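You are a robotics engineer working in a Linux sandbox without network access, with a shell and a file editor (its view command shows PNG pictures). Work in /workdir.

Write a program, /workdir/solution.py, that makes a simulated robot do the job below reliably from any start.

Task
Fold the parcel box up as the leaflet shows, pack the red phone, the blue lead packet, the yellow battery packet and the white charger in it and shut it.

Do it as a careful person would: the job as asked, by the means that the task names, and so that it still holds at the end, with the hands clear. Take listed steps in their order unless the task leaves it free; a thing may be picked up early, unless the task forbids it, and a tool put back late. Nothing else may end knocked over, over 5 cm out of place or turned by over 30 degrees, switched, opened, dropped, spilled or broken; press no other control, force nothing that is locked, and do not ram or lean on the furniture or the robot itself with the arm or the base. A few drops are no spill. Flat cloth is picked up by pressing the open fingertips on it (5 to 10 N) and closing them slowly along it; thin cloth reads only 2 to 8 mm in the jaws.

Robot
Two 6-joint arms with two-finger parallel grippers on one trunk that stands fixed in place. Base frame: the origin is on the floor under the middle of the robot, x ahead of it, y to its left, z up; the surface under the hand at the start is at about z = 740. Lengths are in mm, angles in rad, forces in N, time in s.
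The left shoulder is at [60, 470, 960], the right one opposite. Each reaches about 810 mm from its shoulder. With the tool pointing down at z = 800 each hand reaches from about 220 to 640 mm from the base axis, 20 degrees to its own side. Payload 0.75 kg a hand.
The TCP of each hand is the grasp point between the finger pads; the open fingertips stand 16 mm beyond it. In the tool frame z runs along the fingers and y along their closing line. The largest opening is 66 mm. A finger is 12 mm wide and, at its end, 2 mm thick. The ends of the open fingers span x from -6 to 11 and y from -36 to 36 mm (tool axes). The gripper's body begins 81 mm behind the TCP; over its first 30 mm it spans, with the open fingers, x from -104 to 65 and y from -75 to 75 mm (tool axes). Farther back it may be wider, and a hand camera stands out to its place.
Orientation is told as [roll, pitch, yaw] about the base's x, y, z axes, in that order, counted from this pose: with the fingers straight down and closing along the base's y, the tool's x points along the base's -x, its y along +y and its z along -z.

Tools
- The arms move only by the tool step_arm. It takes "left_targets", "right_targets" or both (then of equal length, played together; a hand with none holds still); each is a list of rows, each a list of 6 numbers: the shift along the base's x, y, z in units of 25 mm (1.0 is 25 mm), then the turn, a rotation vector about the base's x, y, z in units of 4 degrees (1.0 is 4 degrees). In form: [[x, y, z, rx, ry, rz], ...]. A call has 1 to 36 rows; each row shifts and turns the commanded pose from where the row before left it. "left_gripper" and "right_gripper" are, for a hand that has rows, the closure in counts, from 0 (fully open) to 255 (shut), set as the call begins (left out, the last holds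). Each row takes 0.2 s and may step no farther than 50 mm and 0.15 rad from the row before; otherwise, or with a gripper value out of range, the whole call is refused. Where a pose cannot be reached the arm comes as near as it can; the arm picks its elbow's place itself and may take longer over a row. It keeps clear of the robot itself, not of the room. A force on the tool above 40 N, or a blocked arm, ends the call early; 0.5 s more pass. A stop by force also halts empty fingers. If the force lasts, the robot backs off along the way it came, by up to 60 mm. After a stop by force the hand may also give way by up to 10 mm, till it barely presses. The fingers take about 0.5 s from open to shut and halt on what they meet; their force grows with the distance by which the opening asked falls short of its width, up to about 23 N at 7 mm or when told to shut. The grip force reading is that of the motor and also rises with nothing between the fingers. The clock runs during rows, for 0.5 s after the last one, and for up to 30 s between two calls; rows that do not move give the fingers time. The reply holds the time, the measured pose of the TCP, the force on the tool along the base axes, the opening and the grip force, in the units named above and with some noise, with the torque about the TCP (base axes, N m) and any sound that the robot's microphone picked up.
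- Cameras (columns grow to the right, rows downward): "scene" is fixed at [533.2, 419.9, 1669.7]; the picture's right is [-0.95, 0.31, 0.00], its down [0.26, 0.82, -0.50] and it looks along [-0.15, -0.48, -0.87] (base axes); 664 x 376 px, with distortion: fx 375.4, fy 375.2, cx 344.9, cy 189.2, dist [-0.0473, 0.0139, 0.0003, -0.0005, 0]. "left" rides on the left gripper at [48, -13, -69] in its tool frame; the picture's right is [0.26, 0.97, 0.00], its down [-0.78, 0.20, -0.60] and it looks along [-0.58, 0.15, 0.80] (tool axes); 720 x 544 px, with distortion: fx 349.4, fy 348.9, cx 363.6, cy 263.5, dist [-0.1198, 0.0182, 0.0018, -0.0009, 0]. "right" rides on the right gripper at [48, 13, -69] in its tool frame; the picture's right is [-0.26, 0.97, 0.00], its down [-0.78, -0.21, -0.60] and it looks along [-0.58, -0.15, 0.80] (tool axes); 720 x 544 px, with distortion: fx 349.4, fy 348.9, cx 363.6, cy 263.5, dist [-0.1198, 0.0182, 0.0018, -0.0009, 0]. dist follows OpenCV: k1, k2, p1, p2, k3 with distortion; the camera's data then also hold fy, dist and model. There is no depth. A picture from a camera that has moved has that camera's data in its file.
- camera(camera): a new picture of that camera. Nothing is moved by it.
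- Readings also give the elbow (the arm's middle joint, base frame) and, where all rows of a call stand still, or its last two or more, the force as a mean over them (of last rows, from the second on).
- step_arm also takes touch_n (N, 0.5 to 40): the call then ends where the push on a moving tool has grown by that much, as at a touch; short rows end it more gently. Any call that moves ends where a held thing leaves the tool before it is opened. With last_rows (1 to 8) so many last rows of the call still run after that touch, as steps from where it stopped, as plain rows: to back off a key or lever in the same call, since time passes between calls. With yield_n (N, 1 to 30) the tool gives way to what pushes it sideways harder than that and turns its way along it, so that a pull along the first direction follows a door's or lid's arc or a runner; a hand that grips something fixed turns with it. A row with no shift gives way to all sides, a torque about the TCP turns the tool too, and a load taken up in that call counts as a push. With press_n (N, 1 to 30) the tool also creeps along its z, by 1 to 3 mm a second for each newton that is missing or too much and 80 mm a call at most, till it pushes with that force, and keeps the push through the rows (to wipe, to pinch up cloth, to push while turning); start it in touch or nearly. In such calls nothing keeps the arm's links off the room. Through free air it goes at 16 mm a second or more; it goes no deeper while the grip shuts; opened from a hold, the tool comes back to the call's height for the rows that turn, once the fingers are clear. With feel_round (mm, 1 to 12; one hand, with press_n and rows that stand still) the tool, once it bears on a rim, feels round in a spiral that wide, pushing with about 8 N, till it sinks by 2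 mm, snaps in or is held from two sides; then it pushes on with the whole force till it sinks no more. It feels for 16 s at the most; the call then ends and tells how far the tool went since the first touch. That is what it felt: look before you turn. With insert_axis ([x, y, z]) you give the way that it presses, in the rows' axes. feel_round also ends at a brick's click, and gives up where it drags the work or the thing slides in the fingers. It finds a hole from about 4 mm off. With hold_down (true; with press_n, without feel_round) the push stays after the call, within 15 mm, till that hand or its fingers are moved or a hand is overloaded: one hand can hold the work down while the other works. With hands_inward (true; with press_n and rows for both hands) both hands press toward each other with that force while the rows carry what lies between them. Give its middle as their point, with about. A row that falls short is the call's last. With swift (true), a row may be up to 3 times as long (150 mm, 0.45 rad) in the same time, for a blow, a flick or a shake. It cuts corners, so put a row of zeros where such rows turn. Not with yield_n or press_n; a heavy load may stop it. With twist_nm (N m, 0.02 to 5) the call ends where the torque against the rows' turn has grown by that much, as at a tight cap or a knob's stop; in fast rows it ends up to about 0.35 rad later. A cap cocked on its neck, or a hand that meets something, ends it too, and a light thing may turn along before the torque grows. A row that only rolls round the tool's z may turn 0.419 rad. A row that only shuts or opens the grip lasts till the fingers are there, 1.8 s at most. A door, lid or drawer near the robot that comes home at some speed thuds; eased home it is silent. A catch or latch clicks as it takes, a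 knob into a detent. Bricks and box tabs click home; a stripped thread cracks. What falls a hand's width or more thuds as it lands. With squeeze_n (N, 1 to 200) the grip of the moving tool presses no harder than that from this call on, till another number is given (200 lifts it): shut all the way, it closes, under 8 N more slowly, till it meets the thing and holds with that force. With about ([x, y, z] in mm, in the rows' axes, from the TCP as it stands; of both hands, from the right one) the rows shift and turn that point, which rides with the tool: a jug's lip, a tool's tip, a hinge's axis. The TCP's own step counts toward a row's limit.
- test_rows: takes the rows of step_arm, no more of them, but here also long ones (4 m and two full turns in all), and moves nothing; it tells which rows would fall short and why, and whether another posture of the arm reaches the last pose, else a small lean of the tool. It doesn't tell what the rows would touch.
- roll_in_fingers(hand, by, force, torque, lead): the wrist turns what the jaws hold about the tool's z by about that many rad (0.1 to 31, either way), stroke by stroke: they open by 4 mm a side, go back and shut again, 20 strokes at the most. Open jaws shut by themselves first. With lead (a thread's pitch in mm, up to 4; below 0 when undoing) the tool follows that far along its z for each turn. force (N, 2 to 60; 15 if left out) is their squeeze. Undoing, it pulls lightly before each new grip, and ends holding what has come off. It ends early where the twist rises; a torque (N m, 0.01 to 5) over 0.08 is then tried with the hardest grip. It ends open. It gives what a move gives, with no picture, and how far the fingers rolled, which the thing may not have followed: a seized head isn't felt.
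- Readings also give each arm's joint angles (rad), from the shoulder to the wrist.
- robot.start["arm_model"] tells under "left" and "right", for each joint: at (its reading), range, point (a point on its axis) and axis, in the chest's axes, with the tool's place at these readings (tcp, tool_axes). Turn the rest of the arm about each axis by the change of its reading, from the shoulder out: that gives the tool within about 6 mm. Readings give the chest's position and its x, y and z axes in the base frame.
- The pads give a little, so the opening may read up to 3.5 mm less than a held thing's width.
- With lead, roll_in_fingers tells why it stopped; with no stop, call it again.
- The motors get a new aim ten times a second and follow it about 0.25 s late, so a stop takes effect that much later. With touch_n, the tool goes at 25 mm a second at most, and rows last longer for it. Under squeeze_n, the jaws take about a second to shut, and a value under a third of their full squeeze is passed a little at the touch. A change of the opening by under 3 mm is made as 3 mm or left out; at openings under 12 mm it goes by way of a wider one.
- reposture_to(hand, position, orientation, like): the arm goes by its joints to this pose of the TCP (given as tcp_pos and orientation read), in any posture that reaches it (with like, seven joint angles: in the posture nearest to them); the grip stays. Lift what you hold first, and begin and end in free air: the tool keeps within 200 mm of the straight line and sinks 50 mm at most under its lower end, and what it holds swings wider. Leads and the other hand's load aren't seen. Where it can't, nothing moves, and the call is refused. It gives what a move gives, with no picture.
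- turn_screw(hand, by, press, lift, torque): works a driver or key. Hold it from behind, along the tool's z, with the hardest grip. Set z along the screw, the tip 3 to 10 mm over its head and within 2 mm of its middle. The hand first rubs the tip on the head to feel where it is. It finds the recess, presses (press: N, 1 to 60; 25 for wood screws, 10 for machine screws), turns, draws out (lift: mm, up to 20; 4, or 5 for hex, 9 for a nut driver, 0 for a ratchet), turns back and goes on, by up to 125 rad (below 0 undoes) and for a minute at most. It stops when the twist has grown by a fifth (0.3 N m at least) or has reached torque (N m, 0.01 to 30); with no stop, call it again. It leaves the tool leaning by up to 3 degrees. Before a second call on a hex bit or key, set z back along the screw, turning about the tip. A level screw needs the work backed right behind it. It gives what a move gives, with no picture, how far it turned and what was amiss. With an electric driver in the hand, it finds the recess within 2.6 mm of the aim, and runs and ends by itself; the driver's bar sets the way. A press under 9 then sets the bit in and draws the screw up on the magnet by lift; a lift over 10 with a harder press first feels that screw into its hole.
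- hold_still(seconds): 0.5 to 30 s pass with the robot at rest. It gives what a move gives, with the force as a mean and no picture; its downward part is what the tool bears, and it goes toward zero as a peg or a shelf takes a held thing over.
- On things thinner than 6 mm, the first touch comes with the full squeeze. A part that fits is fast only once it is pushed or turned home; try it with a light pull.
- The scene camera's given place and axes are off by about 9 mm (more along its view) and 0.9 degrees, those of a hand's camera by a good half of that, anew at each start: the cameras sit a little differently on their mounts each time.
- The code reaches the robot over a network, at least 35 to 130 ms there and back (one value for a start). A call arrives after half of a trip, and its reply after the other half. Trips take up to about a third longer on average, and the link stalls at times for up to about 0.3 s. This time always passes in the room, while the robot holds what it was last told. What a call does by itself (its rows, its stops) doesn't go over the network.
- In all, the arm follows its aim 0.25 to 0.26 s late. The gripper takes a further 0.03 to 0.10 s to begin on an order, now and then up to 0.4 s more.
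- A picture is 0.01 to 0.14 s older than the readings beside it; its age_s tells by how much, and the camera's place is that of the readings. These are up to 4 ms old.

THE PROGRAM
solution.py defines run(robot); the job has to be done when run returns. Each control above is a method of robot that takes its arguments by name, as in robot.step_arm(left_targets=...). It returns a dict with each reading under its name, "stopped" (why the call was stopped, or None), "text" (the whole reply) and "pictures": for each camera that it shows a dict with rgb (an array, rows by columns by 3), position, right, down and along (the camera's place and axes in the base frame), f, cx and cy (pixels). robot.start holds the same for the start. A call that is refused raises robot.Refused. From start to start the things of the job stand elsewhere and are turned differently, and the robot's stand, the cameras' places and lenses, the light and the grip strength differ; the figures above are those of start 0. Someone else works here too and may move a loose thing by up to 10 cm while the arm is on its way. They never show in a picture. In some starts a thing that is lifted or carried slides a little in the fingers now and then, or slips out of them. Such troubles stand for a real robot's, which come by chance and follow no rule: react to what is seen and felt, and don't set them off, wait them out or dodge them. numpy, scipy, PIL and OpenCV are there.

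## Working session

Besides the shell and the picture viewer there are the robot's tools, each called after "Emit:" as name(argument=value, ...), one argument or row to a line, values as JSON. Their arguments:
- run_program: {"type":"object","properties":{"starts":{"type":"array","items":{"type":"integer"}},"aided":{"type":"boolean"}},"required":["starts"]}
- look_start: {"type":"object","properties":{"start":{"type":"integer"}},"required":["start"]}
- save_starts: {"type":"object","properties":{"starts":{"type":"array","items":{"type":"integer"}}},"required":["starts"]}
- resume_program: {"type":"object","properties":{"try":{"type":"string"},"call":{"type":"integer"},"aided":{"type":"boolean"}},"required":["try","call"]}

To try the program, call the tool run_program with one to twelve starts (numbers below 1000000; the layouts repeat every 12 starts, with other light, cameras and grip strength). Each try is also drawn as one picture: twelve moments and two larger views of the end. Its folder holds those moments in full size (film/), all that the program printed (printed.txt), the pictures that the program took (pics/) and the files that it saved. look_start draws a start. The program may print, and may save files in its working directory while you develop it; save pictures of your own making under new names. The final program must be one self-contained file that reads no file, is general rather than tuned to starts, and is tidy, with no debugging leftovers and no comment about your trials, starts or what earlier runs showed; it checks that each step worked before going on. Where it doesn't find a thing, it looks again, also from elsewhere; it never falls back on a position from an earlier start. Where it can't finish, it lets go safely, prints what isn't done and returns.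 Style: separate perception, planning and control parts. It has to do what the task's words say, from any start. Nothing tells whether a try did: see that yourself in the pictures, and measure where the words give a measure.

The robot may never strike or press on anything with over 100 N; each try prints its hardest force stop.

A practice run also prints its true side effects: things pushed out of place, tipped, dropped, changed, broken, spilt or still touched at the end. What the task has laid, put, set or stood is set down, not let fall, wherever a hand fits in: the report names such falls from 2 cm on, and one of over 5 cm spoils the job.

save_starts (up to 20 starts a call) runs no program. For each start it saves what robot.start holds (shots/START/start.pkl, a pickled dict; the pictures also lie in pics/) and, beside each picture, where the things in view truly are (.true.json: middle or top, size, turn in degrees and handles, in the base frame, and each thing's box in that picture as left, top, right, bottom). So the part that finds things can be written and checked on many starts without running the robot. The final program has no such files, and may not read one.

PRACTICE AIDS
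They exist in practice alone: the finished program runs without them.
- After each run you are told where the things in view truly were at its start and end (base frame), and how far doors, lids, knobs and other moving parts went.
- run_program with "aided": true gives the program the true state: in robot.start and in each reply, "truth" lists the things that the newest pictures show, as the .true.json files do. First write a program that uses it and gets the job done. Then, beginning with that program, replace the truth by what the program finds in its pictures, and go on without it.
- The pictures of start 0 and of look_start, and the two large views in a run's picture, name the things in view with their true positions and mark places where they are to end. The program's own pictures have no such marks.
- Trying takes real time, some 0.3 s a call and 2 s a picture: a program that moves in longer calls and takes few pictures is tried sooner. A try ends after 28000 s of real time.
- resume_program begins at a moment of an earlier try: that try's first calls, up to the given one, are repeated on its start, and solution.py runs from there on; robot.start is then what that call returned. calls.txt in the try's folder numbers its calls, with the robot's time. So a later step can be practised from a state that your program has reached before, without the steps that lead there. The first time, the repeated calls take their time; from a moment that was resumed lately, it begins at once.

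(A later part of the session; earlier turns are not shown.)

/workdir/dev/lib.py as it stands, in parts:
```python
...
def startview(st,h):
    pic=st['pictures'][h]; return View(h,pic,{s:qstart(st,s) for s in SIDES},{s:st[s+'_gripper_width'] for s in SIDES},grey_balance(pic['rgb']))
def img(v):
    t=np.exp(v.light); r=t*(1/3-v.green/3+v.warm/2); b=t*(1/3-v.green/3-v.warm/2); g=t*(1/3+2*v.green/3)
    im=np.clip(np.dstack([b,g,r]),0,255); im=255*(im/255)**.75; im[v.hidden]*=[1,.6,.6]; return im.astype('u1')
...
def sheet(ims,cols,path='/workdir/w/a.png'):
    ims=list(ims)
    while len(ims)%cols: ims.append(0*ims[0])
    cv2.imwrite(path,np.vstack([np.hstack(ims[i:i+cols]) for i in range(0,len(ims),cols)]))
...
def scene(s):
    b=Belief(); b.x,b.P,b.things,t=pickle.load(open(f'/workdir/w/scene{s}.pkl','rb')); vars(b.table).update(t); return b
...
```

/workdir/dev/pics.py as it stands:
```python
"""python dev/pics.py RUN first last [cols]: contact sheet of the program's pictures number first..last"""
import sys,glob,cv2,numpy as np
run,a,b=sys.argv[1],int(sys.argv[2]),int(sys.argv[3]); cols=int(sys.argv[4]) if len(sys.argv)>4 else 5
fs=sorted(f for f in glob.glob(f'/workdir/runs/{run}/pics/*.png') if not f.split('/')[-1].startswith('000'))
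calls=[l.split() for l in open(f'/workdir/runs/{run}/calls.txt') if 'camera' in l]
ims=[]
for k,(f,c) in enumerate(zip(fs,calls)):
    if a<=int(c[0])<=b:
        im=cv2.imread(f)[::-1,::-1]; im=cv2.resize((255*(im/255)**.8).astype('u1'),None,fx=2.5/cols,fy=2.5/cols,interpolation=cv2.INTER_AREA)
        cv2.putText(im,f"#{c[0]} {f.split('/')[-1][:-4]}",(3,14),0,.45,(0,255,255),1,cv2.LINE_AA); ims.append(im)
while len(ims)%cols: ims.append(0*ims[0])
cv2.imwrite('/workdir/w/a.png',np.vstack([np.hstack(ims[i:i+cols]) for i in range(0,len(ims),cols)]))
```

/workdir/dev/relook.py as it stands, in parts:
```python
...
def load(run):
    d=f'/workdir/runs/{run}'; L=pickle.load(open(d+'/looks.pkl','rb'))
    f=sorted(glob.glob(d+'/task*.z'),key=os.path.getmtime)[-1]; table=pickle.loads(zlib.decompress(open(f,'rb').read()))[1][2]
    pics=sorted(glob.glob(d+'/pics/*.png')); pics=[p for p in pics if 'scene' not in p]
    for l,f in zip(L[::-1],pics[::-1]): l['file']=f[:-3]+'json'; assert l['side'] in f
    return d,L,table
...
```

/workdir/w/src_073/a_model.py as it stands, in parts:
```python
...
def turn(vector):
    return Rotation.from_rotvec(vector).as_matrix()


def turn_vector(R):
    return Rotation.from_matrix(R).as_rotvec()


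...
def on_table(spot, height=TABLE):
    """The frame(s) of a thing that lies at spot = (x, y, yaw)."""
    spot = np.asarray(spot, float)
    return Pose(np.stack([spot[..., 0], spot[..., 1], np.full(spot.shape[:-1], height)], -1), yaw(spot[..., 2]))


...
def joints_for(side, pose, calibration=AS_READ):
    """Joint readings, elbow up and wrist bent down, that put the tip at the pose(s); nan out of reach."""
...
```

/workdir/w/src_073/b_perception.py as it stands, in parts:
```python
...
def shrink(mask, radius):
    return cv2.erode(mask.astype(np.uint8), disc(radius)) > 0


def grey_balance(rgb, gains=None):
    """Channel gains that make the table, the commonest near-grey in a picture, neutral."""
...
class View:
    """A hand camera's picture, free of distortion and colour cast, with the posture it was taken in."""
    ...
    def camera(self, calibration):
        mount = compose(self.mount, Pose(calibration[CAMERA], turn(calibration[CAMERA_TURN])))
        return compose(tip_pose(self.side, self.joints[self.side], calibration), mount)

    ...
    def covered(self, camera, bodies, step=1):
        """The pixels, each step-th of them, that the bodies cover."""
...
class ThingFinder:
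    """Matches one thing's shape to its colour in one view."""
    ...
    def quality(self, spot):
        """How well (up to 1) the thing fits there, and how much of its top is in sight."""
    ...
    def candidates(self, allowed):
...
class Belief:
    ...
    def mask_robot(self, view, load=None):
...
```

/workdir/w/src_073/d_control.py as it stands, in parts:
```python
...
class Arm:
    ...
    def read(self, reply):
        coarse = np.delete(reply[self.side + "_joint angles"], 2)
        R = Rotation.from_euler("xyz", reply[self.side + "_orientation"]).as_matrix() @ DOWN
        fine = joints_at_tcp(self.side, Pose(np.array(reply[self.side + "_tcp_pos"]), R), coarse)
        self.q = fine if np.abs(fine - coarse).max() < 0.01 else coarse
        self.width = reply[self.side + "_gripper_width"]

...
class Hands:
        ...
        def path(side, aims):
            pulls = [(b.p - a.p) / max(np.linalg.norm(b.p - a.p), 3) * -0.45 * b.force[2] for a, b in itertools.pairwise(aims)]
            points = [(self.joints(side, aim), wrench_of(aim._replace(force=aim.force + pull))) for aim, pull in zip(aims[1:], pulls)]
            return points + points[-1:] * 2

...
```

View /workdir/w/a.png

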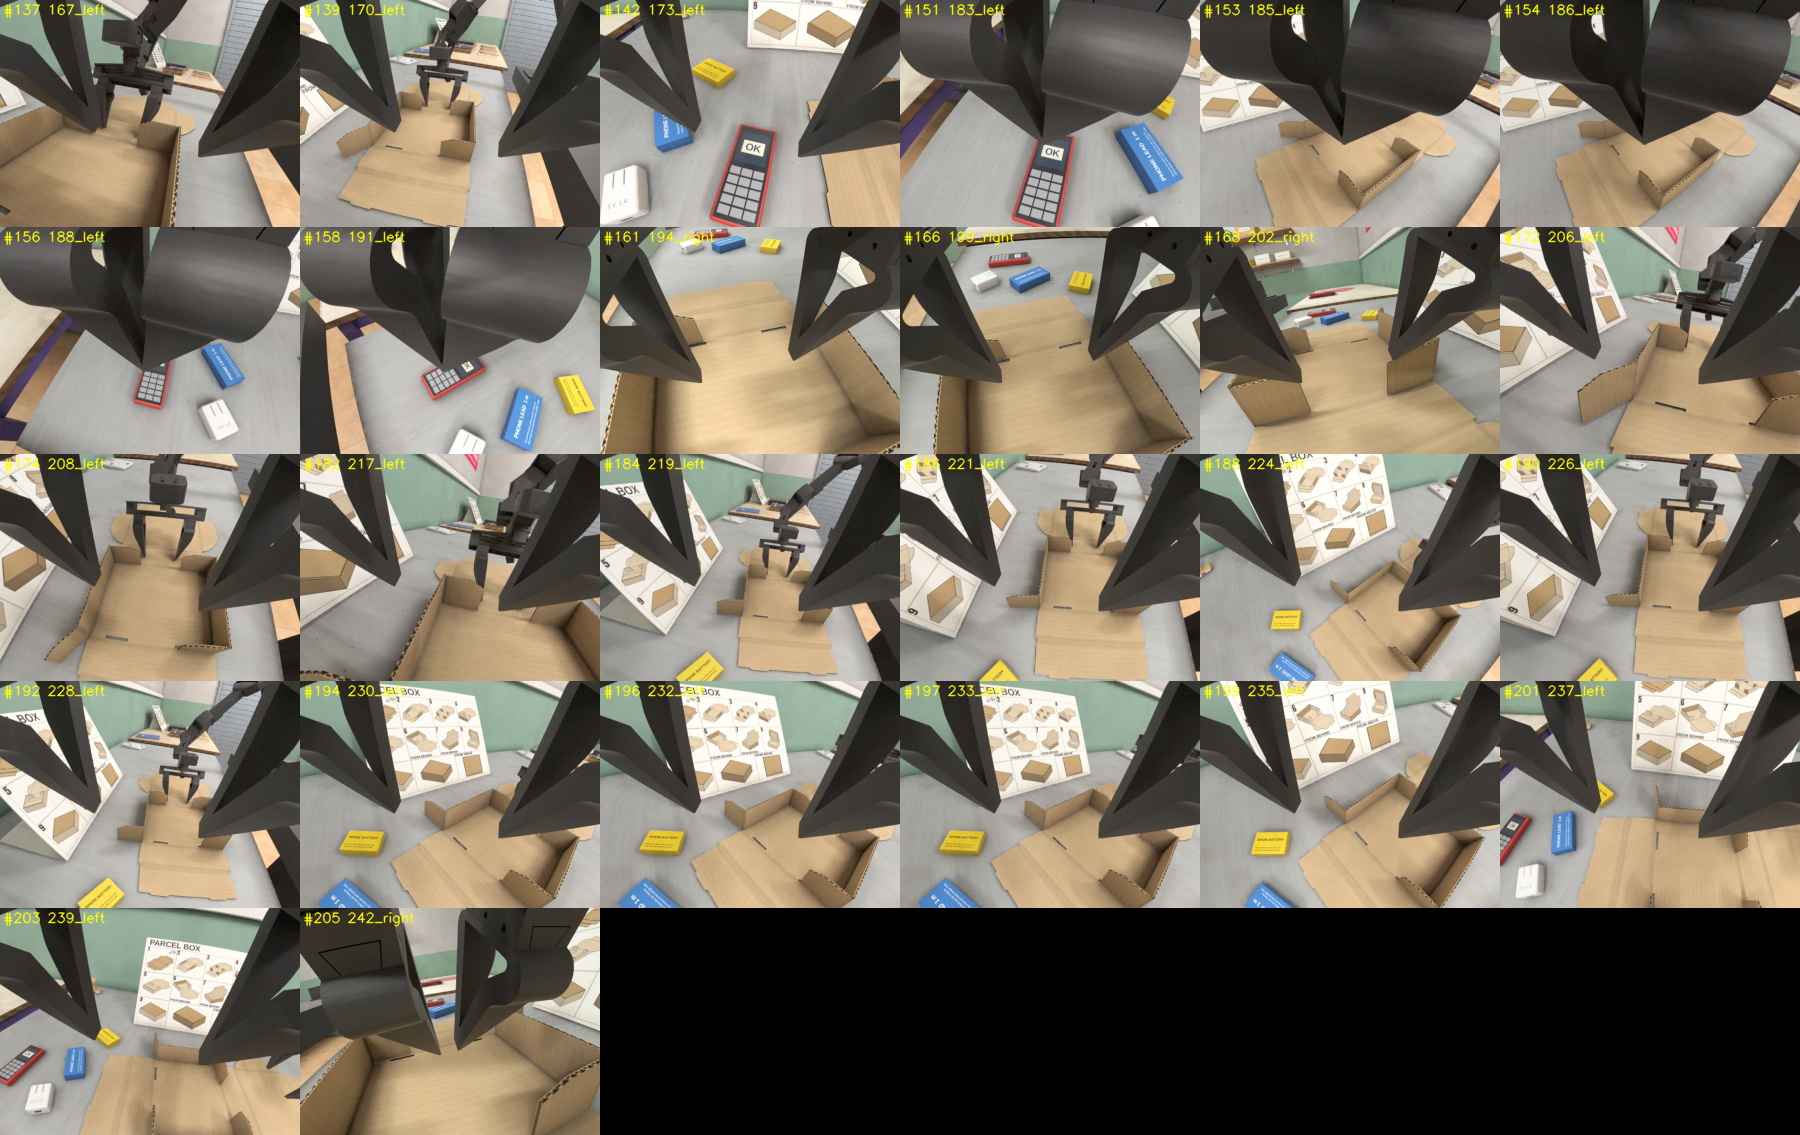

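```bash
cd /workdir; grep -n "^class \|^def \|    def " src/b_perception.py | sed -n 1,80p | tr '\n' ';' | cut -c1-3000; echo; awk '/^class Belief/,0' src/b_perception.py | sed -n 1,330p
```

```text
13:def sample(image, uv):;17:def disc(radius):;21:def grow(mask, radius):;25:def shrink(mask, radius):;29:def grey_balance(rgb, gains=None):;47:class View:;52:    def __init__(self, side, picture, joints, widths, gains):;73:    def camera(self, calibration):;77:    def project(self, camera, points):;81:    def rays(self, camera, uv):;85:    def covered(self, camera, bodies, step=1):;99:    def shows(self, uv, mask=None):;105:    def card(self):;114:def trace_edges(view, camera, bodies, owners, table):;140:def edge_profiles(view, edges, reach):;153:def best_offsets(offsets, strength, spread):;163:def climb(score, spot, steps, directions=np.eye(3)):;177:def distinct(candidates, apart, count):;186:class TableMap:;191:    def __init__(self):;196:    def cells(self):;200:    def index(self, points):;203:    def at(self, grid, points):;207:    def lies_behind(self, eye, rays):;213:    def under(self, bodies):;220:    def survey(self, sightings, blank, things, height):;246:    def clearance(self, points):;252:def plain_grey(view):;260:def thing_colour(view, name):;284:class ThingFinder:;287:    def __init__(self, name, view, camera, height):;293:    def masks(self, spot):;297:    def score(self, spot):;301:    def quality(self, spot):;312:    def refine(self, spot):;315:    def candidates(self, allowed):;328:def find_thing(name, sightings, height, allowed):;352:class Belief:;355:    def __init__(self):;365:    def spot(self):;369:    def frame(self):;372:    def calibration(self, side):;375:    def angle(self, hinge):;378:    def angles(self, x=None):;381:    def doubt(self, hinge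):;384:    def box_bodies(self, x=None):;389:    def thing_bodies(self):;392:    def packed_bodies(self, x):;396:    def loosen(self, index, sigma):;400:    def expect(self, hinge, angle, sigma):;406:    def suppose(self, ranges):;414:    def jostle(self):;419:    def mask_robot(self, view, load=None):;430:    def take_in(self, view, load=None):;442:    def pixel_rates(self, view, x, edges, on_box):;467:    def fit(self, view, measure, start, reaches, on_box=True):;490:    def fit_fingers(self, view):;492:        def measure(x, reach):;508:    def fit_box(self, view, start, reaches, ignore=()):;511:        def measure(x, reach):;517:    def support(self, view, x, names=tuple(PANELS)):;526:    def card_evidence(self, view, step):;536:    def misfit(self, view, x):;545:    def search_spots(self, views, shifts, turns, count):;551:        def score(spot):;562:    def hinge_scorer(self, view, x, hinges, names):;568:        def score(*angles):;578:    def search_hinges(self, view, x, hinges):;604:    def settle_hinges(self, view, x):;622:    def update(self, view, search=False):;646:    def find_blank(self, views):;653:        def go_through(x, P, count):;669:    def sightings(self, views):;674:    def map_table(self, views):;677:    def find_on_table(self, name, views):;681:        def allowed(point):;691:    def find_in_box(self, name, views):;695:        def allowed(point):;

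class Belief:
    """A Gaussian estimate of both arms' calibration, the box's place and its hinge angles."""

    def __init__(self):
        self.x = np.zeros(STATE_SIZE)
        self.x[HEIGHT] = TABLE
        self.P = np.diag(np.r_[CALIBRATION_SIGMA, CALIBRATION_SIGMA, 30, 30, 8, 3, [0.3] * len(HINGES)] ** 2)
        self.postures = {}
        self.table = TableMap()
        self.things, self.packed = {}, {}
        self.unsure = {}

    @property
    def spot(self):
        return self.x[SPOT].copy()

    @property
    def frame(self):
        return on_table(self.x[SPOT], self.x[HEIGHT])

    def calibration(self, side):
        return self.x[ARM[side]]

    def angle(self, hinge):
        return self.x[HINGE[hinge]]

    def angles(self, x=None):
        return dict(zip(HINGES, (self.x if x is None else x)[HEIGHT + 1:]))

    def doubt(self, hinge):
        return np.sqrt(self.P[HINGE[hinge], HINGE[hinge]])

    def box_bodies(self, x=None):
        x = self.x if x is None else x
        poses = panel_poses(self.angles(x), on_table(x[SPOT], x[HEIGHT]))
        return [(PANELS[name].solid, poses[name]) for name in PANELS]

    def thing_bodies(self):
        return [(THING_SOLIDS[name], on_table(spot, self.x[HEIGHT])) for name, spot in self.things.items()]

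    def packed_bodies(self, x):
        frame = on_table(x[SPOT], x[HEIGHT])
        return [(THING_SOLIDS[name], compose(frame, on_table(spot, CARD))) for name, spot in self.packed.items()]

    def loosen(self, index, sigma):
        index = np.arange(STATE_SIZE)[index]
        self.P[index, index] += np.square(sigma)

    def expect(self, hinge, angle, sigma):
        """Replaces what is known of a hinge."""
        k = HINGE[hinge]
        self.P[k], self.P[:, k] = 0, 0
        self.x[k], self.P[k, k] = angle, sigma ** 2

    def suppose(self, ranges):
        """Takes note of the (lowest, likeliest, highest) angles that hinges may have after work on them."""
        for hinge, (low, likely, high) in ranges.items():
            self.expect(hinge, likely, max((high - low) / 4, 2))
            self.unsure.pop(hinge, None)
            if high > low:
                self.unsure[hinge] = Guess(low, high, likely, 0.0)

    def jostle(self):
        """Allows for what a touch of the box may do to it."""
        self.loosen(SPOT, (2.5, 2.5, 0.8))
        self.loosen(slice(HEIGHT + 1, None), np.where(np.abs(self.x[HEIGHT + 1:]) > 5, 1.5, 0.3))

    def mask_robot(self, view, load=None):
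        camera = view.camera(self.calibration(view.side))
        bodies = {side: hand_bodies(tip_pose(side, view.joints[side], self.calibration(side)), view.widths[side])
                  for side in SIDES}
        held = [(load[0], compose(bodies[view.side][-1][1], load[1]))] if load else []
        own = view.covered(camera, bodies[view.side][:4] + held)
        other = view.covered(camera, bodies[OTHER[view.side]] + [(DECK, Pose(np.zeros(3), np.eye(3)))])
        black = (view.light < np.log(150)) & (np.abs(view.warm) < 0.08)
        near = grow(own | other, 25)
        view.hidden = grow(own | other | ~view.framed | grow(shrink(black & near, 3), 3), 4)

    def take_in(self, view, load=None):
        """Readies the belief for a new view: what was left of the arm's error fades with the change of posture."""
        q = view.joints[view.side]
        fade = np.exp(-np.linalg.norm((q - self.postures.get(view.side, q)) * [2, 2, 2, 1, 1, 0.5]))
        rest = np.arange(STATE_SIZE)[ARM[view.side]][REST.start:]
        self.x[rest] *= fade
        self.P[rest] *= fade
        self.P[:, rest] *= fade
        self.loosen(rest, CALIBRATION_SIGMA[REST.start:] * np.sqrt(1.02 - fade ** 2))
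        self.postures[view.side] = q
        self.mask_robot(view, load)

    def pixel_rates(self, view, x, edges, on_box):
        """How far each edge point moves along its normal, in pixels, for a change of each part of the state."""
        calibration = x[ARM[view.side]]
        camera = view.camera(calibration)
        slope = edges.normal * view.focal
        local = np.c_[slope, -(edges.normal * (edges.uv - view.centre)).sum(1)] / edges.depth[:, None]
        pull = local @ camera.R.T
        twists = []
        for k, sigma in enumerate(CALIBRATION_SIGMA * 1e-3):
            moved = view.camera(calibration + sigma * np.eye(26)[k])
            twists.append(np.r_[moved.p - camera.p, turn_vector(moved.R @ camera.R.T)] / sigma)
        rates = np.zeros((len(pull), STATE_SIZE))
        rates[:, ARM[view.side]] = -np.c_[pull, np.cross(edges.points - camera.p, pull)] @ np.array(twists).T
        if not on_box:
            rates[:, ARM[view.side]] *= np.isin(np.arange(26), np.arange(CAMERA.start, CAMERA_TURN.stop))
            return rates
        frame = on_table(x[SPOT], x[HEIGHT])
        rates[:, SPOT] = np.c_[pull[:, :2], np.radians(np.cross(edges.points - frame.p, pull)[:, 2])]
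        rates[:, HEIGHT] = pull[:, 2]
        poses, names = panel_poses(self.angles(x), frame), np.array(list(PANELS))[edges.owner]
        for name in HINGES:
            hinge, axis = place(poses[name], [PANELS[name].hinge])[0], poses[name].R @ PANELS[name].axis
            rates[:, HINGE[name]] = np.radians(np.cross(edges.points - hinge, pull) @ axis) * np.isin(names, carried_by(name))
        return rates

    def fit(self, view, measure, start, reaches, on_box=True):
        """The state and covariance that best explain the edges that measure(x, reach) finds."""
        x, P = start.copy(), self.P
        for reach in reaches:
            edges, offsets, strength = measure(x, reach)
            if len(edges.uv) < 4:
                break
            J = self.pixel_rates(view, x, edges, on_box)
            spread = np.clip(2 * np.sqrt(((J @ self.P) * J).sum(1)), 2.5, reach)
            miss, peak = best_offsets(offsets, strength, spread)
            mm = view.focal[0] / edges.depth
            alike = np.unique(edges.edge, return_inverse=True, return_counts=True)
            variance = (0.6 ** 2 + (0.2 * mm) ** 2 + alike[2][alike[1]] * (0.3 * mm) ** 2) * np.where(edges.on_table, 1, 2.5)
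            weight = np.clip(peak - 0.7, 0, 1) / variance
            width = np.maximum(0.25 * spread, 0.7 * mm + 0.5)
            origin, residual = x, miss
            for _ in range(4):
                trust = weight / (1 + (residual / width) ** 2) ** (1 if reach > 6 else 2)
                P = np.linalg.solve(np.eye(STATE_SIZE) + self.P @ (J.T * trust) @ J, self.P)
                x = self.x + P @ (J.T * trust) @ (miss + J @ (origin - self.x))
                residual = miss - J @ (x - origin)
        return x, (P + P.T) / 2

    def fit_fingers(self, view):
        """Places the camera on the hand by the outlines of the open fingers."""
        def measure(x, reach):
            calibration = x[ARM[view.side]]
            tip = tip_pose(view.side, view.joints[view.side], calibration)
            bodies = [(FINGER_ENDS[sign], finger_pose(tip, sign, view.widths[view.side])) for sign in (-1, 1)]
            edges = trace_edges(view, view.camera(calibration), bodies, (0, 1), TableMap())
            edges = Edges(*(a[(edges.points - tip.p) @ tip.R[:, 2] > -32] for a in edges))
            offsets = np.arange(-reach - 3, reach + 4)
            light = sample(view.light, edges.uv[:, None] + offsets[:, None] * edges.normal[:, None])
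            dark_within = ndimage.minimum_filter1d(light, 7, axis=1) < np.log(230)
            rise = ndimage.gaussian_filter1d(np.exp(light), 1.0, axis=1, order=1)
            return edges, offsets, dark_within * rise / 12

        view.hidden = ~view.framed
        self.x, self.P = self.fit(view, measure, self.x, (36, 24, 14, 8, 5, 3), on_box=False)
        self.mask_robot(view)

    def fit_box(self, view, start, reaches, ignore=()):
        owners = [k for k, name in enumerate(PANELS) if name not in ignore]

        def measure(x, reach):
            edges = trace_edges(view, view.camera(x[ARM[view.side]]), self.box_bodies(x), owners, self.table)
            return edges, *edge_profiles(view, edges, reach)

        return self.fit(view, measure, start, reaches)

    def support(self, view, x, names=tuple(PANELS)):
        """For each visible edge point of the panels, how well (0 to 1) the picture bears it out."""
        owners = [k for k, name in enumerate(PANELS) if name in names]
        edges = trace_edges(view, view.camera(x[ARM[view.side]]), self.box_bodies(x), owners, self.table)
        if not len(edges.uv):
            return edges, np.zeros(0)
        offsets, strength = edge_profiles(view, edges, 3)
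        return edges, np.clip((strength * np.exp(-0.5 * (offsets / 3) ** 2)).max(1) / 1.5 - 0.33, 0, 1)

    def card_evidence(self, view, step):
        """The view's card colour, thinned out. The floor's colour is much the same, only a little less yellow."""
        card = cv2.blur(view.card(), (step, step))[::step, ::step]
        if self.table.bare is None:
            yellow = cv2.blur(view.green, (15, 15))[::step, ::step]
            return np.minimum(card, card * np.clip((yellow - 0.002) / 0.004, 0, 1) + (card < 0))
        uv = np.stack(np.meshgrid(np.arange(0, view.shape[1], step), np.arange(0, view.shape[0], step)), -1)
        camera = view.camera(self.calibration(view.side))
        return np.where(self.table.lies_behind(camera.p, view.rays(camera, uv)), card, np.minimum(card, 0.3 * card))

    def misfit(self, view, x):
        """The share of the box's area in the picture on which picture and state clearly disagree, at its outline."""
        camera = view.camera(x[ARM[view.side]])
        card = self.card_evidence(view, 4) * ~grow(view.covered(camera, self.packed_bodies(x) + self.thing_bodies(), 4), 3)
        model = view.covered(camera, self.box_bodies(x), 4)
        wrong = shrink(model & (card < -0.5) | ~model & (card > 0.5) & (self.table.bare is not None), 1)
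        patches, outline = ndimage.label(wrong)[0], grow(model, 2) & ~shrink(model, 2)
        return (wrong & np.isin(patches, patches[outline])).sum() / max((model & (card != 0)).sum(), 500)

    def search_spots(self, views, shifts, turns, count):
        """The distinct spots, of all the shifts and turns, at which the box best covers the card in the views."""
        evidence = [(view, view.camera(self.calibration(view.side)), self.card_evidence(view, 8)) for view in views]
        poses = panel_poses(self.angles())
        bodies = [(PANELS[name].solid, poses[name]) for name in PANELS]

        def score(spot):
            frame, total = on_table(spot, self.x[HEIGHT]), 0
            for view, camera, card in evidence:
                mask = view.covered(Pose((camera.p - frame.p) @ frame.R, frame.R.T @ camera.R), bodies, 8)
                total += card[mask].sum() - 0.7 * np.maximum(card[grow(mask, 4) & ~mask], 0).sum()
            return total

        spots = sorted((self.spot + spot for spot in itertools.product(shifts, shifts, turns)), key=score, reverse=True)
        peaks = [climb(score, spot, [(20, 20, 8), (8, 8, 3), (3, 3, 1)]) for spot in distinct(spots[:150], (65, 65, 25), 3 * count)]
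        return distinct([spot for spot, _ in sorted(peaks, key=lambda peak: -peak[1])], (28, 28, 15), count)

    def hinge_scorer(self, view, x, hinges, names):
        """A function that tells how well angles of these hinges agree with the named panels' edges and with the card."""
        index, (low, high) = [HINGE[hinge] for hinge in hinges], np.array([self.unsure[hinge][:2] for hinge in hinges]).T
        camera, card, trial = view.camera(x[ARM[view.side]]), self.card_evidence(view, 3), x.copy()

        @functools.cache
        def score(*angles):
            trial[index], surprise = angles, angles - self.x[index]
            if (angles < low - 0.01).any() or (angles > high + 0.01).any():
                return -np.inf
            return ((self.support(view, trial, names)[1] - 0.45).sum()
                    + card[view.covered(camera, self.box_bodies(trial), 3)].sum() / 40
                    + (1.5 * np.exp(-0.5 * (surprise / 7) ** 2) - 0.5 * (surprise / 30) ** 2).sum())

        return lambda angles: score(*np.round(angles, 2))

    def search_hinges(self, view, x, hinges):
        """The state with the angles of linked hinges that the view bears out best, and by how much each beats distant ones."""
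        index, (low, high) = [HINGE[hinge] for hinge in hinges], np.array([self.unsure[hinge][:2] for hinge in hinges]).T
        names = {name for hinge in hinges for name in carried_by(hinge)}
        others = {name for hinge in self.unsure for name in carried_by(hinge)} - names
        score = self.hinge_scorer(view, x, hinges, names)
        each = (len(hinges) * 90 / np.prod(high - low)) ** (1 / len(hinges))
        grid = itertools.product(*(np.linspace(a, b, int((b - a) * min(each, 0.4)) + 2) for a, b in zip(low, high)))
        grid = sorted(map(np.array, grid), key=score, reverse=True)
        moves = np.linalg.inv([[other in carried_by(hinge) for other in hinges] for hinge in hinges])
        starts = [np.clip(self.x[index], low, high), *grid[:len(hinges) + 1], *distinct(grid, 9, 3)]
        peaks = sorted((climb(score, start, (4, 2, 1), moves)[0] for start in starts), key=score, reverse=True)
        rivals = []
        for angles in distinct([*peaks[:1], starts[0], *peaks[1:]], 4, 4):
            fitted = x.copy()
            fitted[index] = angles
            fitted = self.fit_box(view, fitted, (8, 5, 3), others)[0]
            fitted[index] = np.clip(fitted[index], low, high)
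            rivals.append((self.hinge_scorer(view, fitted, hinges, set(PANELS) - others)(fitted[index]), fitted))
        top, best = max(rivals, key=lambda rival: rival[0])
        near = self.hinge_scorer(view, best, hinges, names)
        nudged = [best[index] + 10 * move for move in np.concatenate([np.eye(len(hinges)), moves, -np.eye(len(hinges)), -moves])]
        leads = [(top - merit, fitted[index]) for merit, fitted in rivals]
        leads += [(near(best[index]) - near(angles), angles) for angles in nudged + distinct(grid, 9, 6)]
        return best, [min(9, *(lead for lead, angles in leads if abs(angles[k] - best[i]) > 9)) for k, i in enumerate(index)]

    def settle_hinges(self, view, x):
        """The state with the unsure hinges as the view suggests, and the guesses for those that remain unsure."""
        guesses, settled = {}, []
        for root in (name for name in HINGES if PANELS[name].parent == "base"):
            hinges = [name for name in carried_by(root) if name in self.unsure]
            if hinges:
                x, leads = self.search_hinges(view, x, hinges)
                for hinge, lead in zip(hinges, leads):
                    guess, angle = self.unsure[hinge], x[HINGE[hinge]]
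                    credit = lead + guess.credit * (1 if abs(angle - guess.angle) < 9 else -1)
                    if credit > 2.5:
                        settled.append(hinge)
                    else:
                        guesses[hinge] = guess._replace(angle=angle if credit > 0 else guess.angle, credit=abs(credit))
        for hinge in settled:
            self.expect(hinge, x[HINGE[hinge]], 4)
        return x, guesses

    def update(self, view, search=False):
        """Corrects the belief by a view; returns how many edge points bear the result out, none if it fits badly.

        With search, a box that isn't where it was expected is looked for round about."""
        saved = self.x.copy(), self.P.copy()
        for lost in (False, True)[:1 + search]:
            if lost:
                self.x[SPOT] = self.search_spots([view], (-80, -40, 0, 40, 80), (-16, 0, 16), 1)[0]
                self.loosen(SPOT, (15, 15, 5))
            x, guesses, reaches = self.x, {}, (28, 18, 11, 7, 4, 3)
            if self.unsure:
                x = self.fit_box(view, x, (24, 14, 8, 5), [name for hinge in self.unsure for name in carried_by(hinge)])[0]
                (x, guesses), reaches = self.settle_hinges(view, x), (8, 5, 4, 3)
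            loose = [name for hinge in guesses for name in carried_by(hinge)]
            x, P = self.fit_box(view, x, reaches, loose)
            edges, borne = self.support(view, x, [name for name in PANELS if name not in loose])
            outline = borne[edges.on_table]
            if (self.misfit(view, x) < (0.15 if loose else 0.04) and outline.sum() + 2 > 0.7 * len(outline)
                    and borne.sum() >= 30 * lost):
                self.x, self.P, self.unsure = x, P, guesses
                return borne.sum()
            self.x, self.P = saved[0].copy(), saved[1].copy()
        return 0

    def find_blank(self, views):
        """Looks for the flat blank anywhere before the robot; returns how many edge points bear it out."""
        self.x[SPOT] = 420, -60, 180
        for view in views:
            self.mask_robot(view)
        prior, results = (self.x.copy(), self.P.copy()), []

        def go_through(x, P, count):
            self.x, self.P, self.postures, total = x.copy(), P.copy(), {}, 0
            shown = [len(self.support(view, x)[1]) for view in views]
            for k in np.argsort(shown)[::-1][:count]:
                if shown[k] > 15:
                    self.take_in(views[k])
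                    total += self.update(views[k], True)
            return total, self.x, self.P

        richest = sorted(views, key=lambda view: (view.card() > 0).sum())[-4:]
        for spot in self.search_spots(richest, range(-180, 181, 60), range(-180, 180, 20), 3):
            prior[0][SPOT] = spot
            results.append(go_through(*prior, 4))
        x = max(results, key=lambda result: result[0])[1]
        return go_through(x, prior[1] * 0.5, len(views))[0]

    def sightings(self, views):
        for view in views:
            self.mask_robot(view)
        return [(view, view.camera(self.calibration(view.side))) for view in views]

    def map_table(self, views):
        self.table.survey(self.sightings(views), self.box_bodies(), self.thing_bodies(), self.x[HEIGHT])

    def find_on_table(self, name, views):
        """Looks for a thing on the table, beside the box and the other things; returns whether it was seen."""
        others = [body for other, body in zip(self.things, self.thing_bodies()) if other != name] + self.box_bodies()[:1]

        def allowed(point):
```

```bash
cd /workdir; cat runs/073_start29/printed.txt | head -20; grep -v "step_arm$\|camera$" runs/073_start29/calls.txt | head; awk '/^class Belief/,0' src/b_perception.py | sed -n 330,360p; sed -n 260,346p src/b_perception.py; python dev/pics.py 073_start29 340 480 8
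```

```text
Trying again: the fingers missed the red phone.
Trying again: the red phone has been moved.
Trying again: the left arm is held up.
Trying again: stopped in row 3 (right hand): the force on the tool passed its limit at 41 N.
Trying again: stopped in row 7 (right hand): the force on the tool passed its limit at 43 N.
Trying again: stopped in row 5 (right hand): the force on the tool passed its limit at 43 N.
Trying again: the red phone is no longer where it was.
Trying again: the red phone is no longer where it was.
Trying again: the red phone is no longer where it was.
Trying again: the red phone is no longer where it was.
The box is packed and shut.
        def allowed(point):
            free = all(solid.distance((point * [1, 1, 0] + [0, 0, pose.p[2]] - pose.p) @ pose.R) > 8 for solid, pose in others)
            return free and self.table.at(self.table.inset, point) > -50

        spot = find_thing(name, self.sightings(views), self.x[HEIGHT], allowed)
        if spot is not None:
            before = self.things.get(name, spot)[2]
            self.things[name] = np.r_[spot[:2], before + wrap(2 * (spot[2] - before)) / 2]
        return spot is not None

    def find_in_box(self, name, views):
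        """Looks for a thing on the floor of the box; returns whether it was seen."""
        frame = self.frame

        def allowed(point):
            return (np.abs((point - frame.p) @ frame.R)[:2] < (SIDE_X, BACK_Y)).all()

        spot = find_thing(name, self.sightings(views), self.x[HEIGHT] + CARD, allowed)
        if spot is not None:
            self.packed[name] = np.r_[(spot[:2] - frame.p[:2]) @ frame.R[:2, :2], spot[2] - self.spot[2]]
            self.things.pop(name, None)
        return spot is not None
def thing_colour(view, name):
    """+1 where a pixel has the thing's colour, -1 where it has not, 0 where it doesn't tell."""
    if name == "white charger":
        grey = (np.abs(view.warm - 0.01) < 0.08) & (np.abs(view.green) < 0.03) & ~view.hidden
        ground = grey | (view.card() > 0)
        around = [cv2.blur(image.astype("f4"), (151, 151)) for image in (view.light * ground, ground)]
        excess = view.light - around[0] / np.maximum(around[1], 1e-3)
        evidence = np.where(grey, np.clip((excess - 0.09) / 0.06, -1, 1), -1)
    elif name == "blue lead packet":
        evidence = np.clip((-view.warm - 0.08) / 0.05, -1, 1)
    elif name == "yellow battery packet":
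        evidence = np.clip(np.minimum(view.warm - 0.2, view.green - 0.05) / 0.03, -1, 1)
    else:
        faint = ndimage.label(shrink(grow((view.warm > 0.02) & (view.green < -0.022), 2), 2))[0]
        strong = np.bincount(faint[(view.warm > 0.13) & (view.green < -0.08)], minlength=faint.max() + 1)
        evidence = np.where((faint > 0) & (strong > 30)[faint], 1.0, -1.0)
    filled = np.zeros(view.shape, np.uint8)
    blobs = shrink(grow((evidence > 0.3) & ~view.hidden, 2), 2).astype(np.uint8)
    outlines = cv2.findContours(blobs, cv2.RETR_EXTERNAL, cv2.CHAIN_APPROX_SIMPLE)[0]
    for outline in outlines:
        cv2.fillConvexPoly(filled, cv2.convexHull(outline), 1)
    return np.where(filled, 1.0, evidence) * ~view.hidden


class ThingFinder:
    """Matches one thing's shape to its colour in one view."""

    def __init__(self, name, view, camera, height):
        self.name, self.view, self.camera, self.height = name, view, camera, height
        self.evidence = thing_colour(view, name)
        self.coarse = cv2.blur(self.evidence, (2, 2))[::2, ::2]
        self.sides = np.maximum(self.coarse, 0 if name == "white charger" else -1)

    def masks(self, spot):
        pose = on_table(spot, self.height)
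        return [self.view.covered(self.camera, [(solids[self.name], pose)], 2) for solids in (THING_TOPS, THING_SOLIDS)]

    def score(self, spot):
        top, whole = self.masks(spot)
        return self.coarse[top].sum() + 0.6 * self.sides[whole & ~top].sum()

    def quality(self, spot):
        """How well (up to 1) the thing fits there, and how much of its top is in sight."""
        top, whole = self.masks(spot)
        corners = place(on_table(spot, self.height), THING_TOPS[self.name].points)
        uv, depth = self.view.project(self.camera, corners)
        shown = (self.view.shows(uv) & (depth > 50)).mean()
        if shown < 0.3 or top.sum() < 20:
            return 0.0, 0.0
        beside = grow(whole, 5) & ~grow(whole, 1)
        return self.coarse[top & (self.coarse != 0)].mean() - 1.5 * (self.coarse[beside] > 0).mean(), shown

    def refine(self, spot):
        return climb(self.score, spot, [(3, 3, 4), (1, 1, 1.5)])[0]

    def candidates(self, allowed):
        width, length, tall = THINGS[self.name].size
        labels = ndimage.label(self.evidence > 0.3)[0]
        areas = np.bincount(labels.ravel())
        for blob in np.flatnonzero(areas[1:] > 150) + 1:
            ray = self.view.rays(self.camera, np.argwhere(labels == blob).mean(0)[::-1])
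            depth = (self.height + 0.75 * tall - self.camera.p[2]) / min(ray[2], -1e-3)
            middle = self.camera.p + depth * ray
            if 0.15 < areas[blob] * depth ** 2 / (width * length * self.view.focal.prod()) < 3.5 and allowed(middle):
                starts = sorted(([*middle[:2], angle] for angle in range(0, 180, 20)), key=self.score)[-2:]
                yield max((self.refine(climb(self.score, start, [(8, 8, 10)])[0]) for start in starts), key=self.score)


def find_thing(name, sightings, height, allowed):
    """The spot of a thing at this height that the (view, camera) sightings agree on best, or None."""
    finders = [ThingFinder(name, view, camera, height) for view, camera in sightings]
    best, most = None, 0.1
    for finder in finders:
        for spot in finder.candidates(allowed):
            quality, shown = finder.quality(spot)
            if quality < 0.5:
                continue
            merit = 0.0
            for other in finders:
                if other.quality(spot)[1]:
                    agreement, part = other.quality(other.refine(spot))
                    merit += max(agreement - 0.5, -0.3) * part
            merit *= quality * shown ** 2 * (300 / np.linalg.norm(finder.camera.p - [*spot[:2], height])) ** 0.5
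            if merit > most:
                best, most = spot, merit
    return best
```

View /workdir/w/a.png

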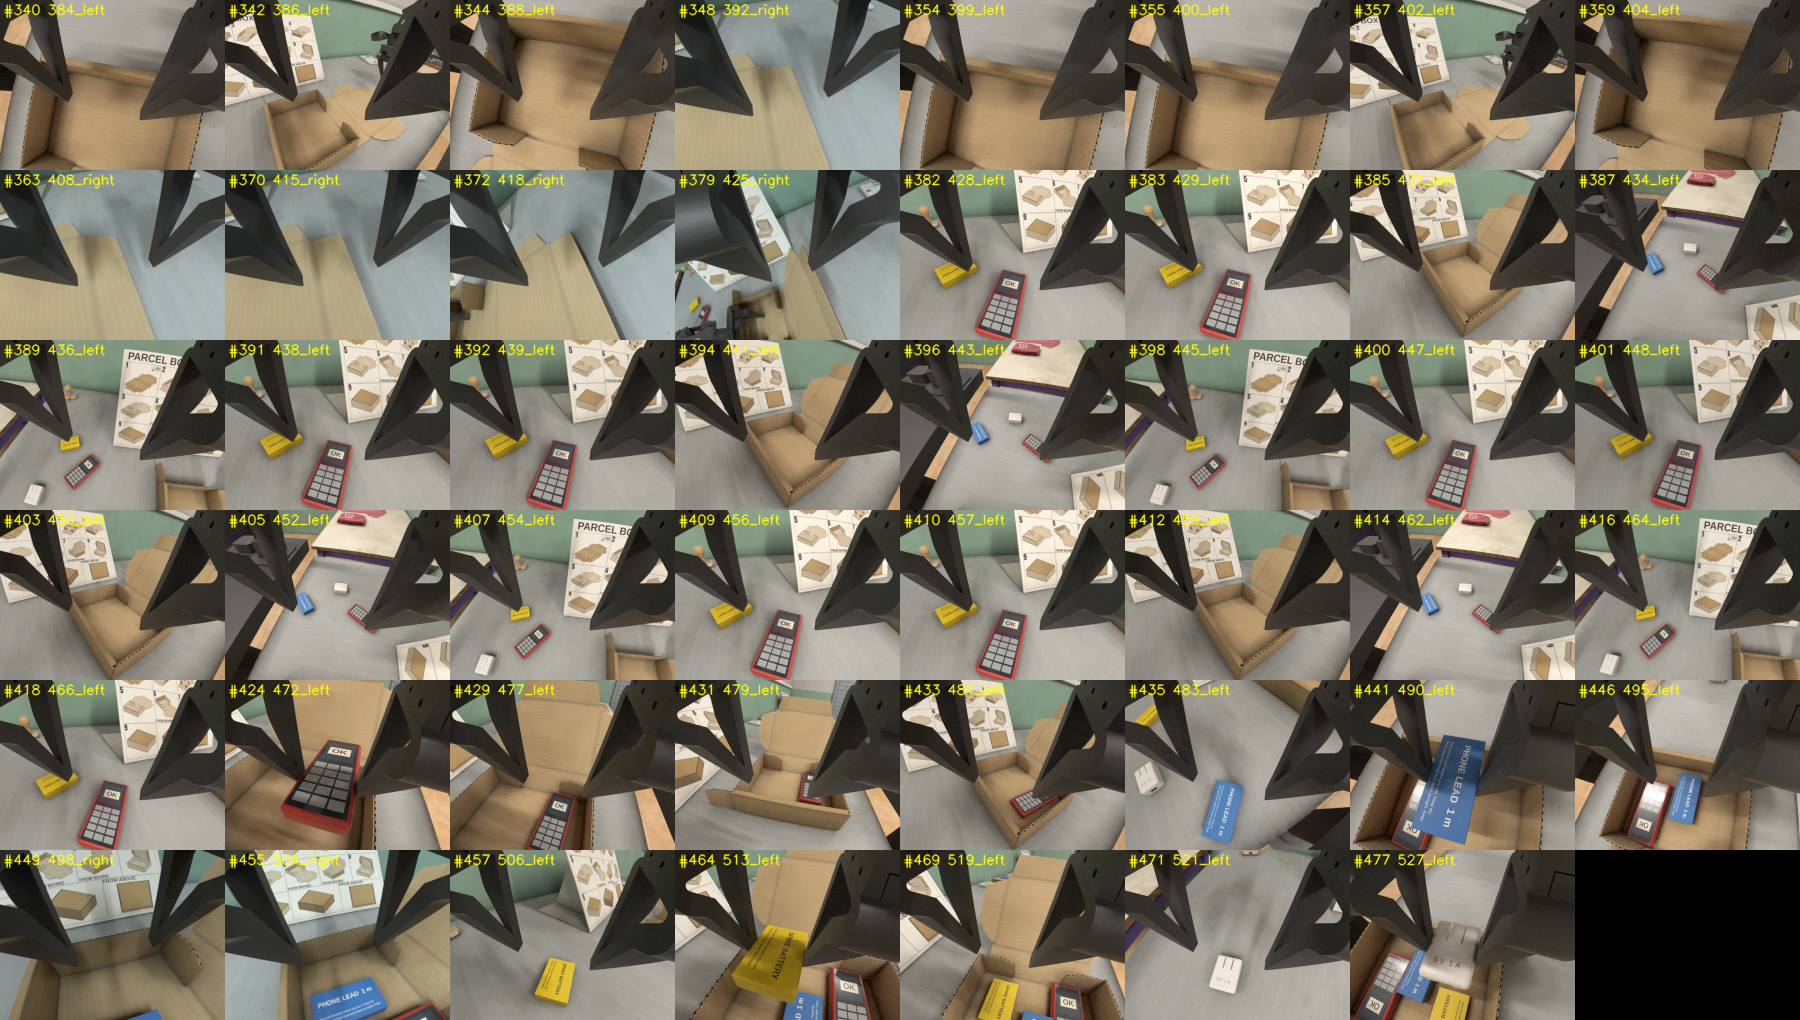

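```bash
cd /workdir; sed -n 26,110p src/b_perception.py; grep -n "def camera_pose\|^MOUNT\|^CAMERA" -A6 src/a_model.py | head -50
```

```text
    return cv2.erode(mask.astype(np.uint8), disc(radius)) > 0


def grey_balance(rgb, gains=None):
    """Channel gains that make the table, the commonest near-grey in a picture, neutral."""
    pixels = cv2.blur(rgb, (5, 5))[::5, ::5].reshape(-1, 3).astype(float) + 1
    pixels = pixels[(pixels.mean(1) > 60) & (pixels.max(1) < 245)]
    tint = np.log(pixels[:, [0, 2]] / pixels[:, [1]])
    if gains is None:
        counts, xs, ys = np.histogram2d(*tint.T, bins=25, range=[[-0.15, 0.2], [-0.2, 0.15]])
        i, j = np.unravel_index(ndimage.gaussian_filter(counts, 1).argmax(), counts.shape)
        centre = np.array([xs[i], ys[j]])
    else:
        centre = -np.log(gains[[0, 2]])
    for _ in range(3):
        near = np.linalg.norm(tint - centre, axis=1) < 0.04
        if near.mean() > 0.1:
            centre = tint[near].mean(0)
    return np.exp(-np.array([centre[0], 0, centre[1]]))


class View:
    """A hand camera's picture, free of distortion and colour cast, with the posture it was taken in."""

    BORDER = 50

    def __init__(self, side, picture, joints, widths, gains):
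        self.side, self.joints, self.widths = side, joints, widths
        axes = np.array([picture["right"], picture["down"], picture["along"]], float).T
        tip = tip_pose(side, joints[side])
        self.mount = Pose(tip.R.T @ (np.array(picture["position"]) - tip.p), tip.R.T @ turn(turn_vector(axes)))
        self.focal = np.array([picture["f"], picture.get("fy", picture["f"])])
        self.centre = np.array([picture["cx"], picture["cy"]]) + self.BORDER
        self.shape = tuple(n + 2 * self.BORDER for n in picture["rgb"].shape[:2])
        lens = [np.array([[self.focal[0], 0, self.centre[0] - b], [0, self.focal[1], self.centre[1] - b], [0, 0, 1]])
                for b in (self.BORDER, 0)]
        maps = cv2.initUndistortRectifyMap(lens[0], np.array(picture.get("dist", [0.0] * 5)), None, lens[1],
                                           self.shape[::-1], cv2.CV_32FC1)
        rgb = cv2.remap(picture["rgb"].astype("f4"), *maps, cv2.INTER_LINEAR, borderMode=cv2.BORDER_REPLICATE)
        self.framed = cv2.remap(np.ones(picture["rgb"].shape[:2], np.uint8), *maps, cv2.INTER_NEAREST) > 0
        red, green, blue = np.moveaxis(cv2.GaussianBlur(rgb, (0, 0), 0.8) * gains.astype("f4"), 2, 0)
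        total = red + green + blue + 12
        self.light = np.log(total)
        self.warm = (red - blue) / total
        self.green = (green - (red + blue) / 2) / total
        self.hidden = ~self.framed

    def camera(self, calibration):
        mount = compose(self.mount, Pose(calibration[CAMERA], turn(calibration[CAMERA_TURN])))
        return compose(tip_pose(self.side, self.joints[self.side], calibration), mount)

    def project(self, camera, points):
        local = (points - camera.p) @ camera.R
        return local[..., :2] / np.maximum(local[..., 2:], 1) * self.focal + self.centre, local[..., 2]

    def rays(self, camera, uv):
        """The pixels' rays, scaled so that a length along them is a depth."""
        return np.concatenate([(uv - self.centre) / self.focal, np.ones(uv.shape[:-1] + (1,))], -1) @ camera.R.T

    def covered(self, camera, bodies, step=1):
        """The pixels, each step-th of them, that the bodies cover."""
        mask = np.zeros((-(-self.shape[0] // step), -(-self.shape[1] // step)), np.uint8)
        for solid, pose in bodies:
            corners = place(pose, solid.corners)
            uv, depth = self.project(camera, corners)
            if depth.min() < 10:
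                cuts = [a + (b - a) * (da - 10) / (da - db) for a, da in zip(corners, depth)
                        for b, db in zip(corners, depth) if da >= 10 > db]
                uv = self.project(camera, np.array([*corners[depth >= 10], *cuts]).reshape(-1, 3))[0]
            if len(uv) > 2:
                cv2.fillConvexPoly(mask, cv2.convexHull((uv * (8 / step)).astype(np.int32)), 1, shift=3)
        return mask > 0

    def shows(self, uv, mask=None):
        """Whether the pixels lie in the picture and clear of the robot (or in the given mask)."""
        u, v = np.rint(uv[..., 0]).astype(int), np.rint(uv[..., 1]).astype(int)
        inside = (u >= 0) & (v >= 0) & (u < self.shape[1]) & (v < self.shape[0])
        return inside & (~self.hidden if mask is None else mask)[v * inside, u * inside]

    def card(self):
        """+1 where a pixel has the colour of card, -1 where it has not, 0 where it doesn't tell."""
        telling = ~self.hidden & (self.warm < 0.4) & (self.warm > -0.1) & (self.green > -0.05)
        return np.clip((self.warm - 0.09) / 0.04, -1, 1) * telling


148:CAMERA, CAMERA_TURN, REST, REST_TURN = slice(14, 17), slice(17, 20), slice(20, 23), slice(23, 26)
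149-CALIBRATION_SIGMA = np.r_[0.02, 0.015, 0.015, 0.05, 0.05, 0.05, [3.5] * 3, [0.007] * 2, [1.0] * 3,
150-                          3.5, 3.5, 7.0, [0.006] * 3, [0.8] * 3, [0.002] * 3]
151-AS_READ = np.zeros(26)
152-
153-
154-def arm_chain(side, q, calibration=AS_READ):
```

```bash
cd /workdir; cat >> dev/lib.py <<'EOF'
def picview(path,gains=None):
    """a View from a saved picture and its json (joints guessed from the camera's place)"""
    import json
    d=json.load(open(path[:-4]+'.json')); d['rgb']=cv2.imread(path)[...,::-1].copy(); side='left' if 'left' in path.split('/')[-1] else 'right'
    st=pickle.load(open('/workdir/shots/0/start.pkl','rb')); m=startview(st,side).mount
    R=turn(turn_vector(np.array([d['right'],d['down'],d['along']],float).T))@m.R.T
    q={side:joints_for(side,Pose(np.array(d['position'])-R@m.p,R)),OTHER[side]:PARK}
    return View(side,d,q,dict.fromkeys(SIDES,66.),grey_balance(d['rgb'],gains))
EOF
cat > w/t78.py <<'EOF'
exec(open('/workdir/dev/lib.py').read())
b=scene(5); ims=[]
g=picview('/workdir/runs/073_start29/pics/000_left.png'); g=grey_balance(cv2.imread('/workdir/runs/073_start29/pics/000_left.png')[...,::-1].copy())
for n in ('428','438','447','466','477'):
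    v=picview(f'/workdir/runs/073_start29/pics/{n}_left.png',g); b.x[ARM['left']]=0; b.mask_robot(v)
    f=ThingFinder('red phone',v,v.camera(np.zeros(26)),740.+2.6*(n=='477'))
    c=list(f.candidates(lambda p:True)); print(n,[(s.round(),np.round(f.quality(s),2)) for s in c])
    im=img(v); e=np.dstack([(f.evidence>0)*255,((v.warm > 0.02) & (v.green < -0.022))*255,((v.warm > 0.13) & (v.green < -0.08))*255]).astype('u1')
    for s in c:
        m=v.covered(f.camera,[(THING_SOLIDS['red phone'],on_table(s,740.))]); im[m&~shrink(m,1)]=(0,255,0)
    ims.append(cv2.resize(np.vstack([im[::-1,::-1],e[::-1,::-1]]),None,fx=.45,fy=.45,interpolation=cv2.INTER_AREA))
sheet(ims,5)
EOF
python w/t78.py
```

```text
428 [(array([483., 298.,  62.]), array([0.7, 0.8]))]
438 [(array([483., 297.,  62.]), array([0.7, 0.8]))]
447 [(array([483., 298.,  62.]), array([0.7, 0.8]))]
466 [(array([484., 297.,  62.]), array([0.8, 0.8]))]
477 [(array([359., -55., -16.]), array([0.1, 0.8]))]
```

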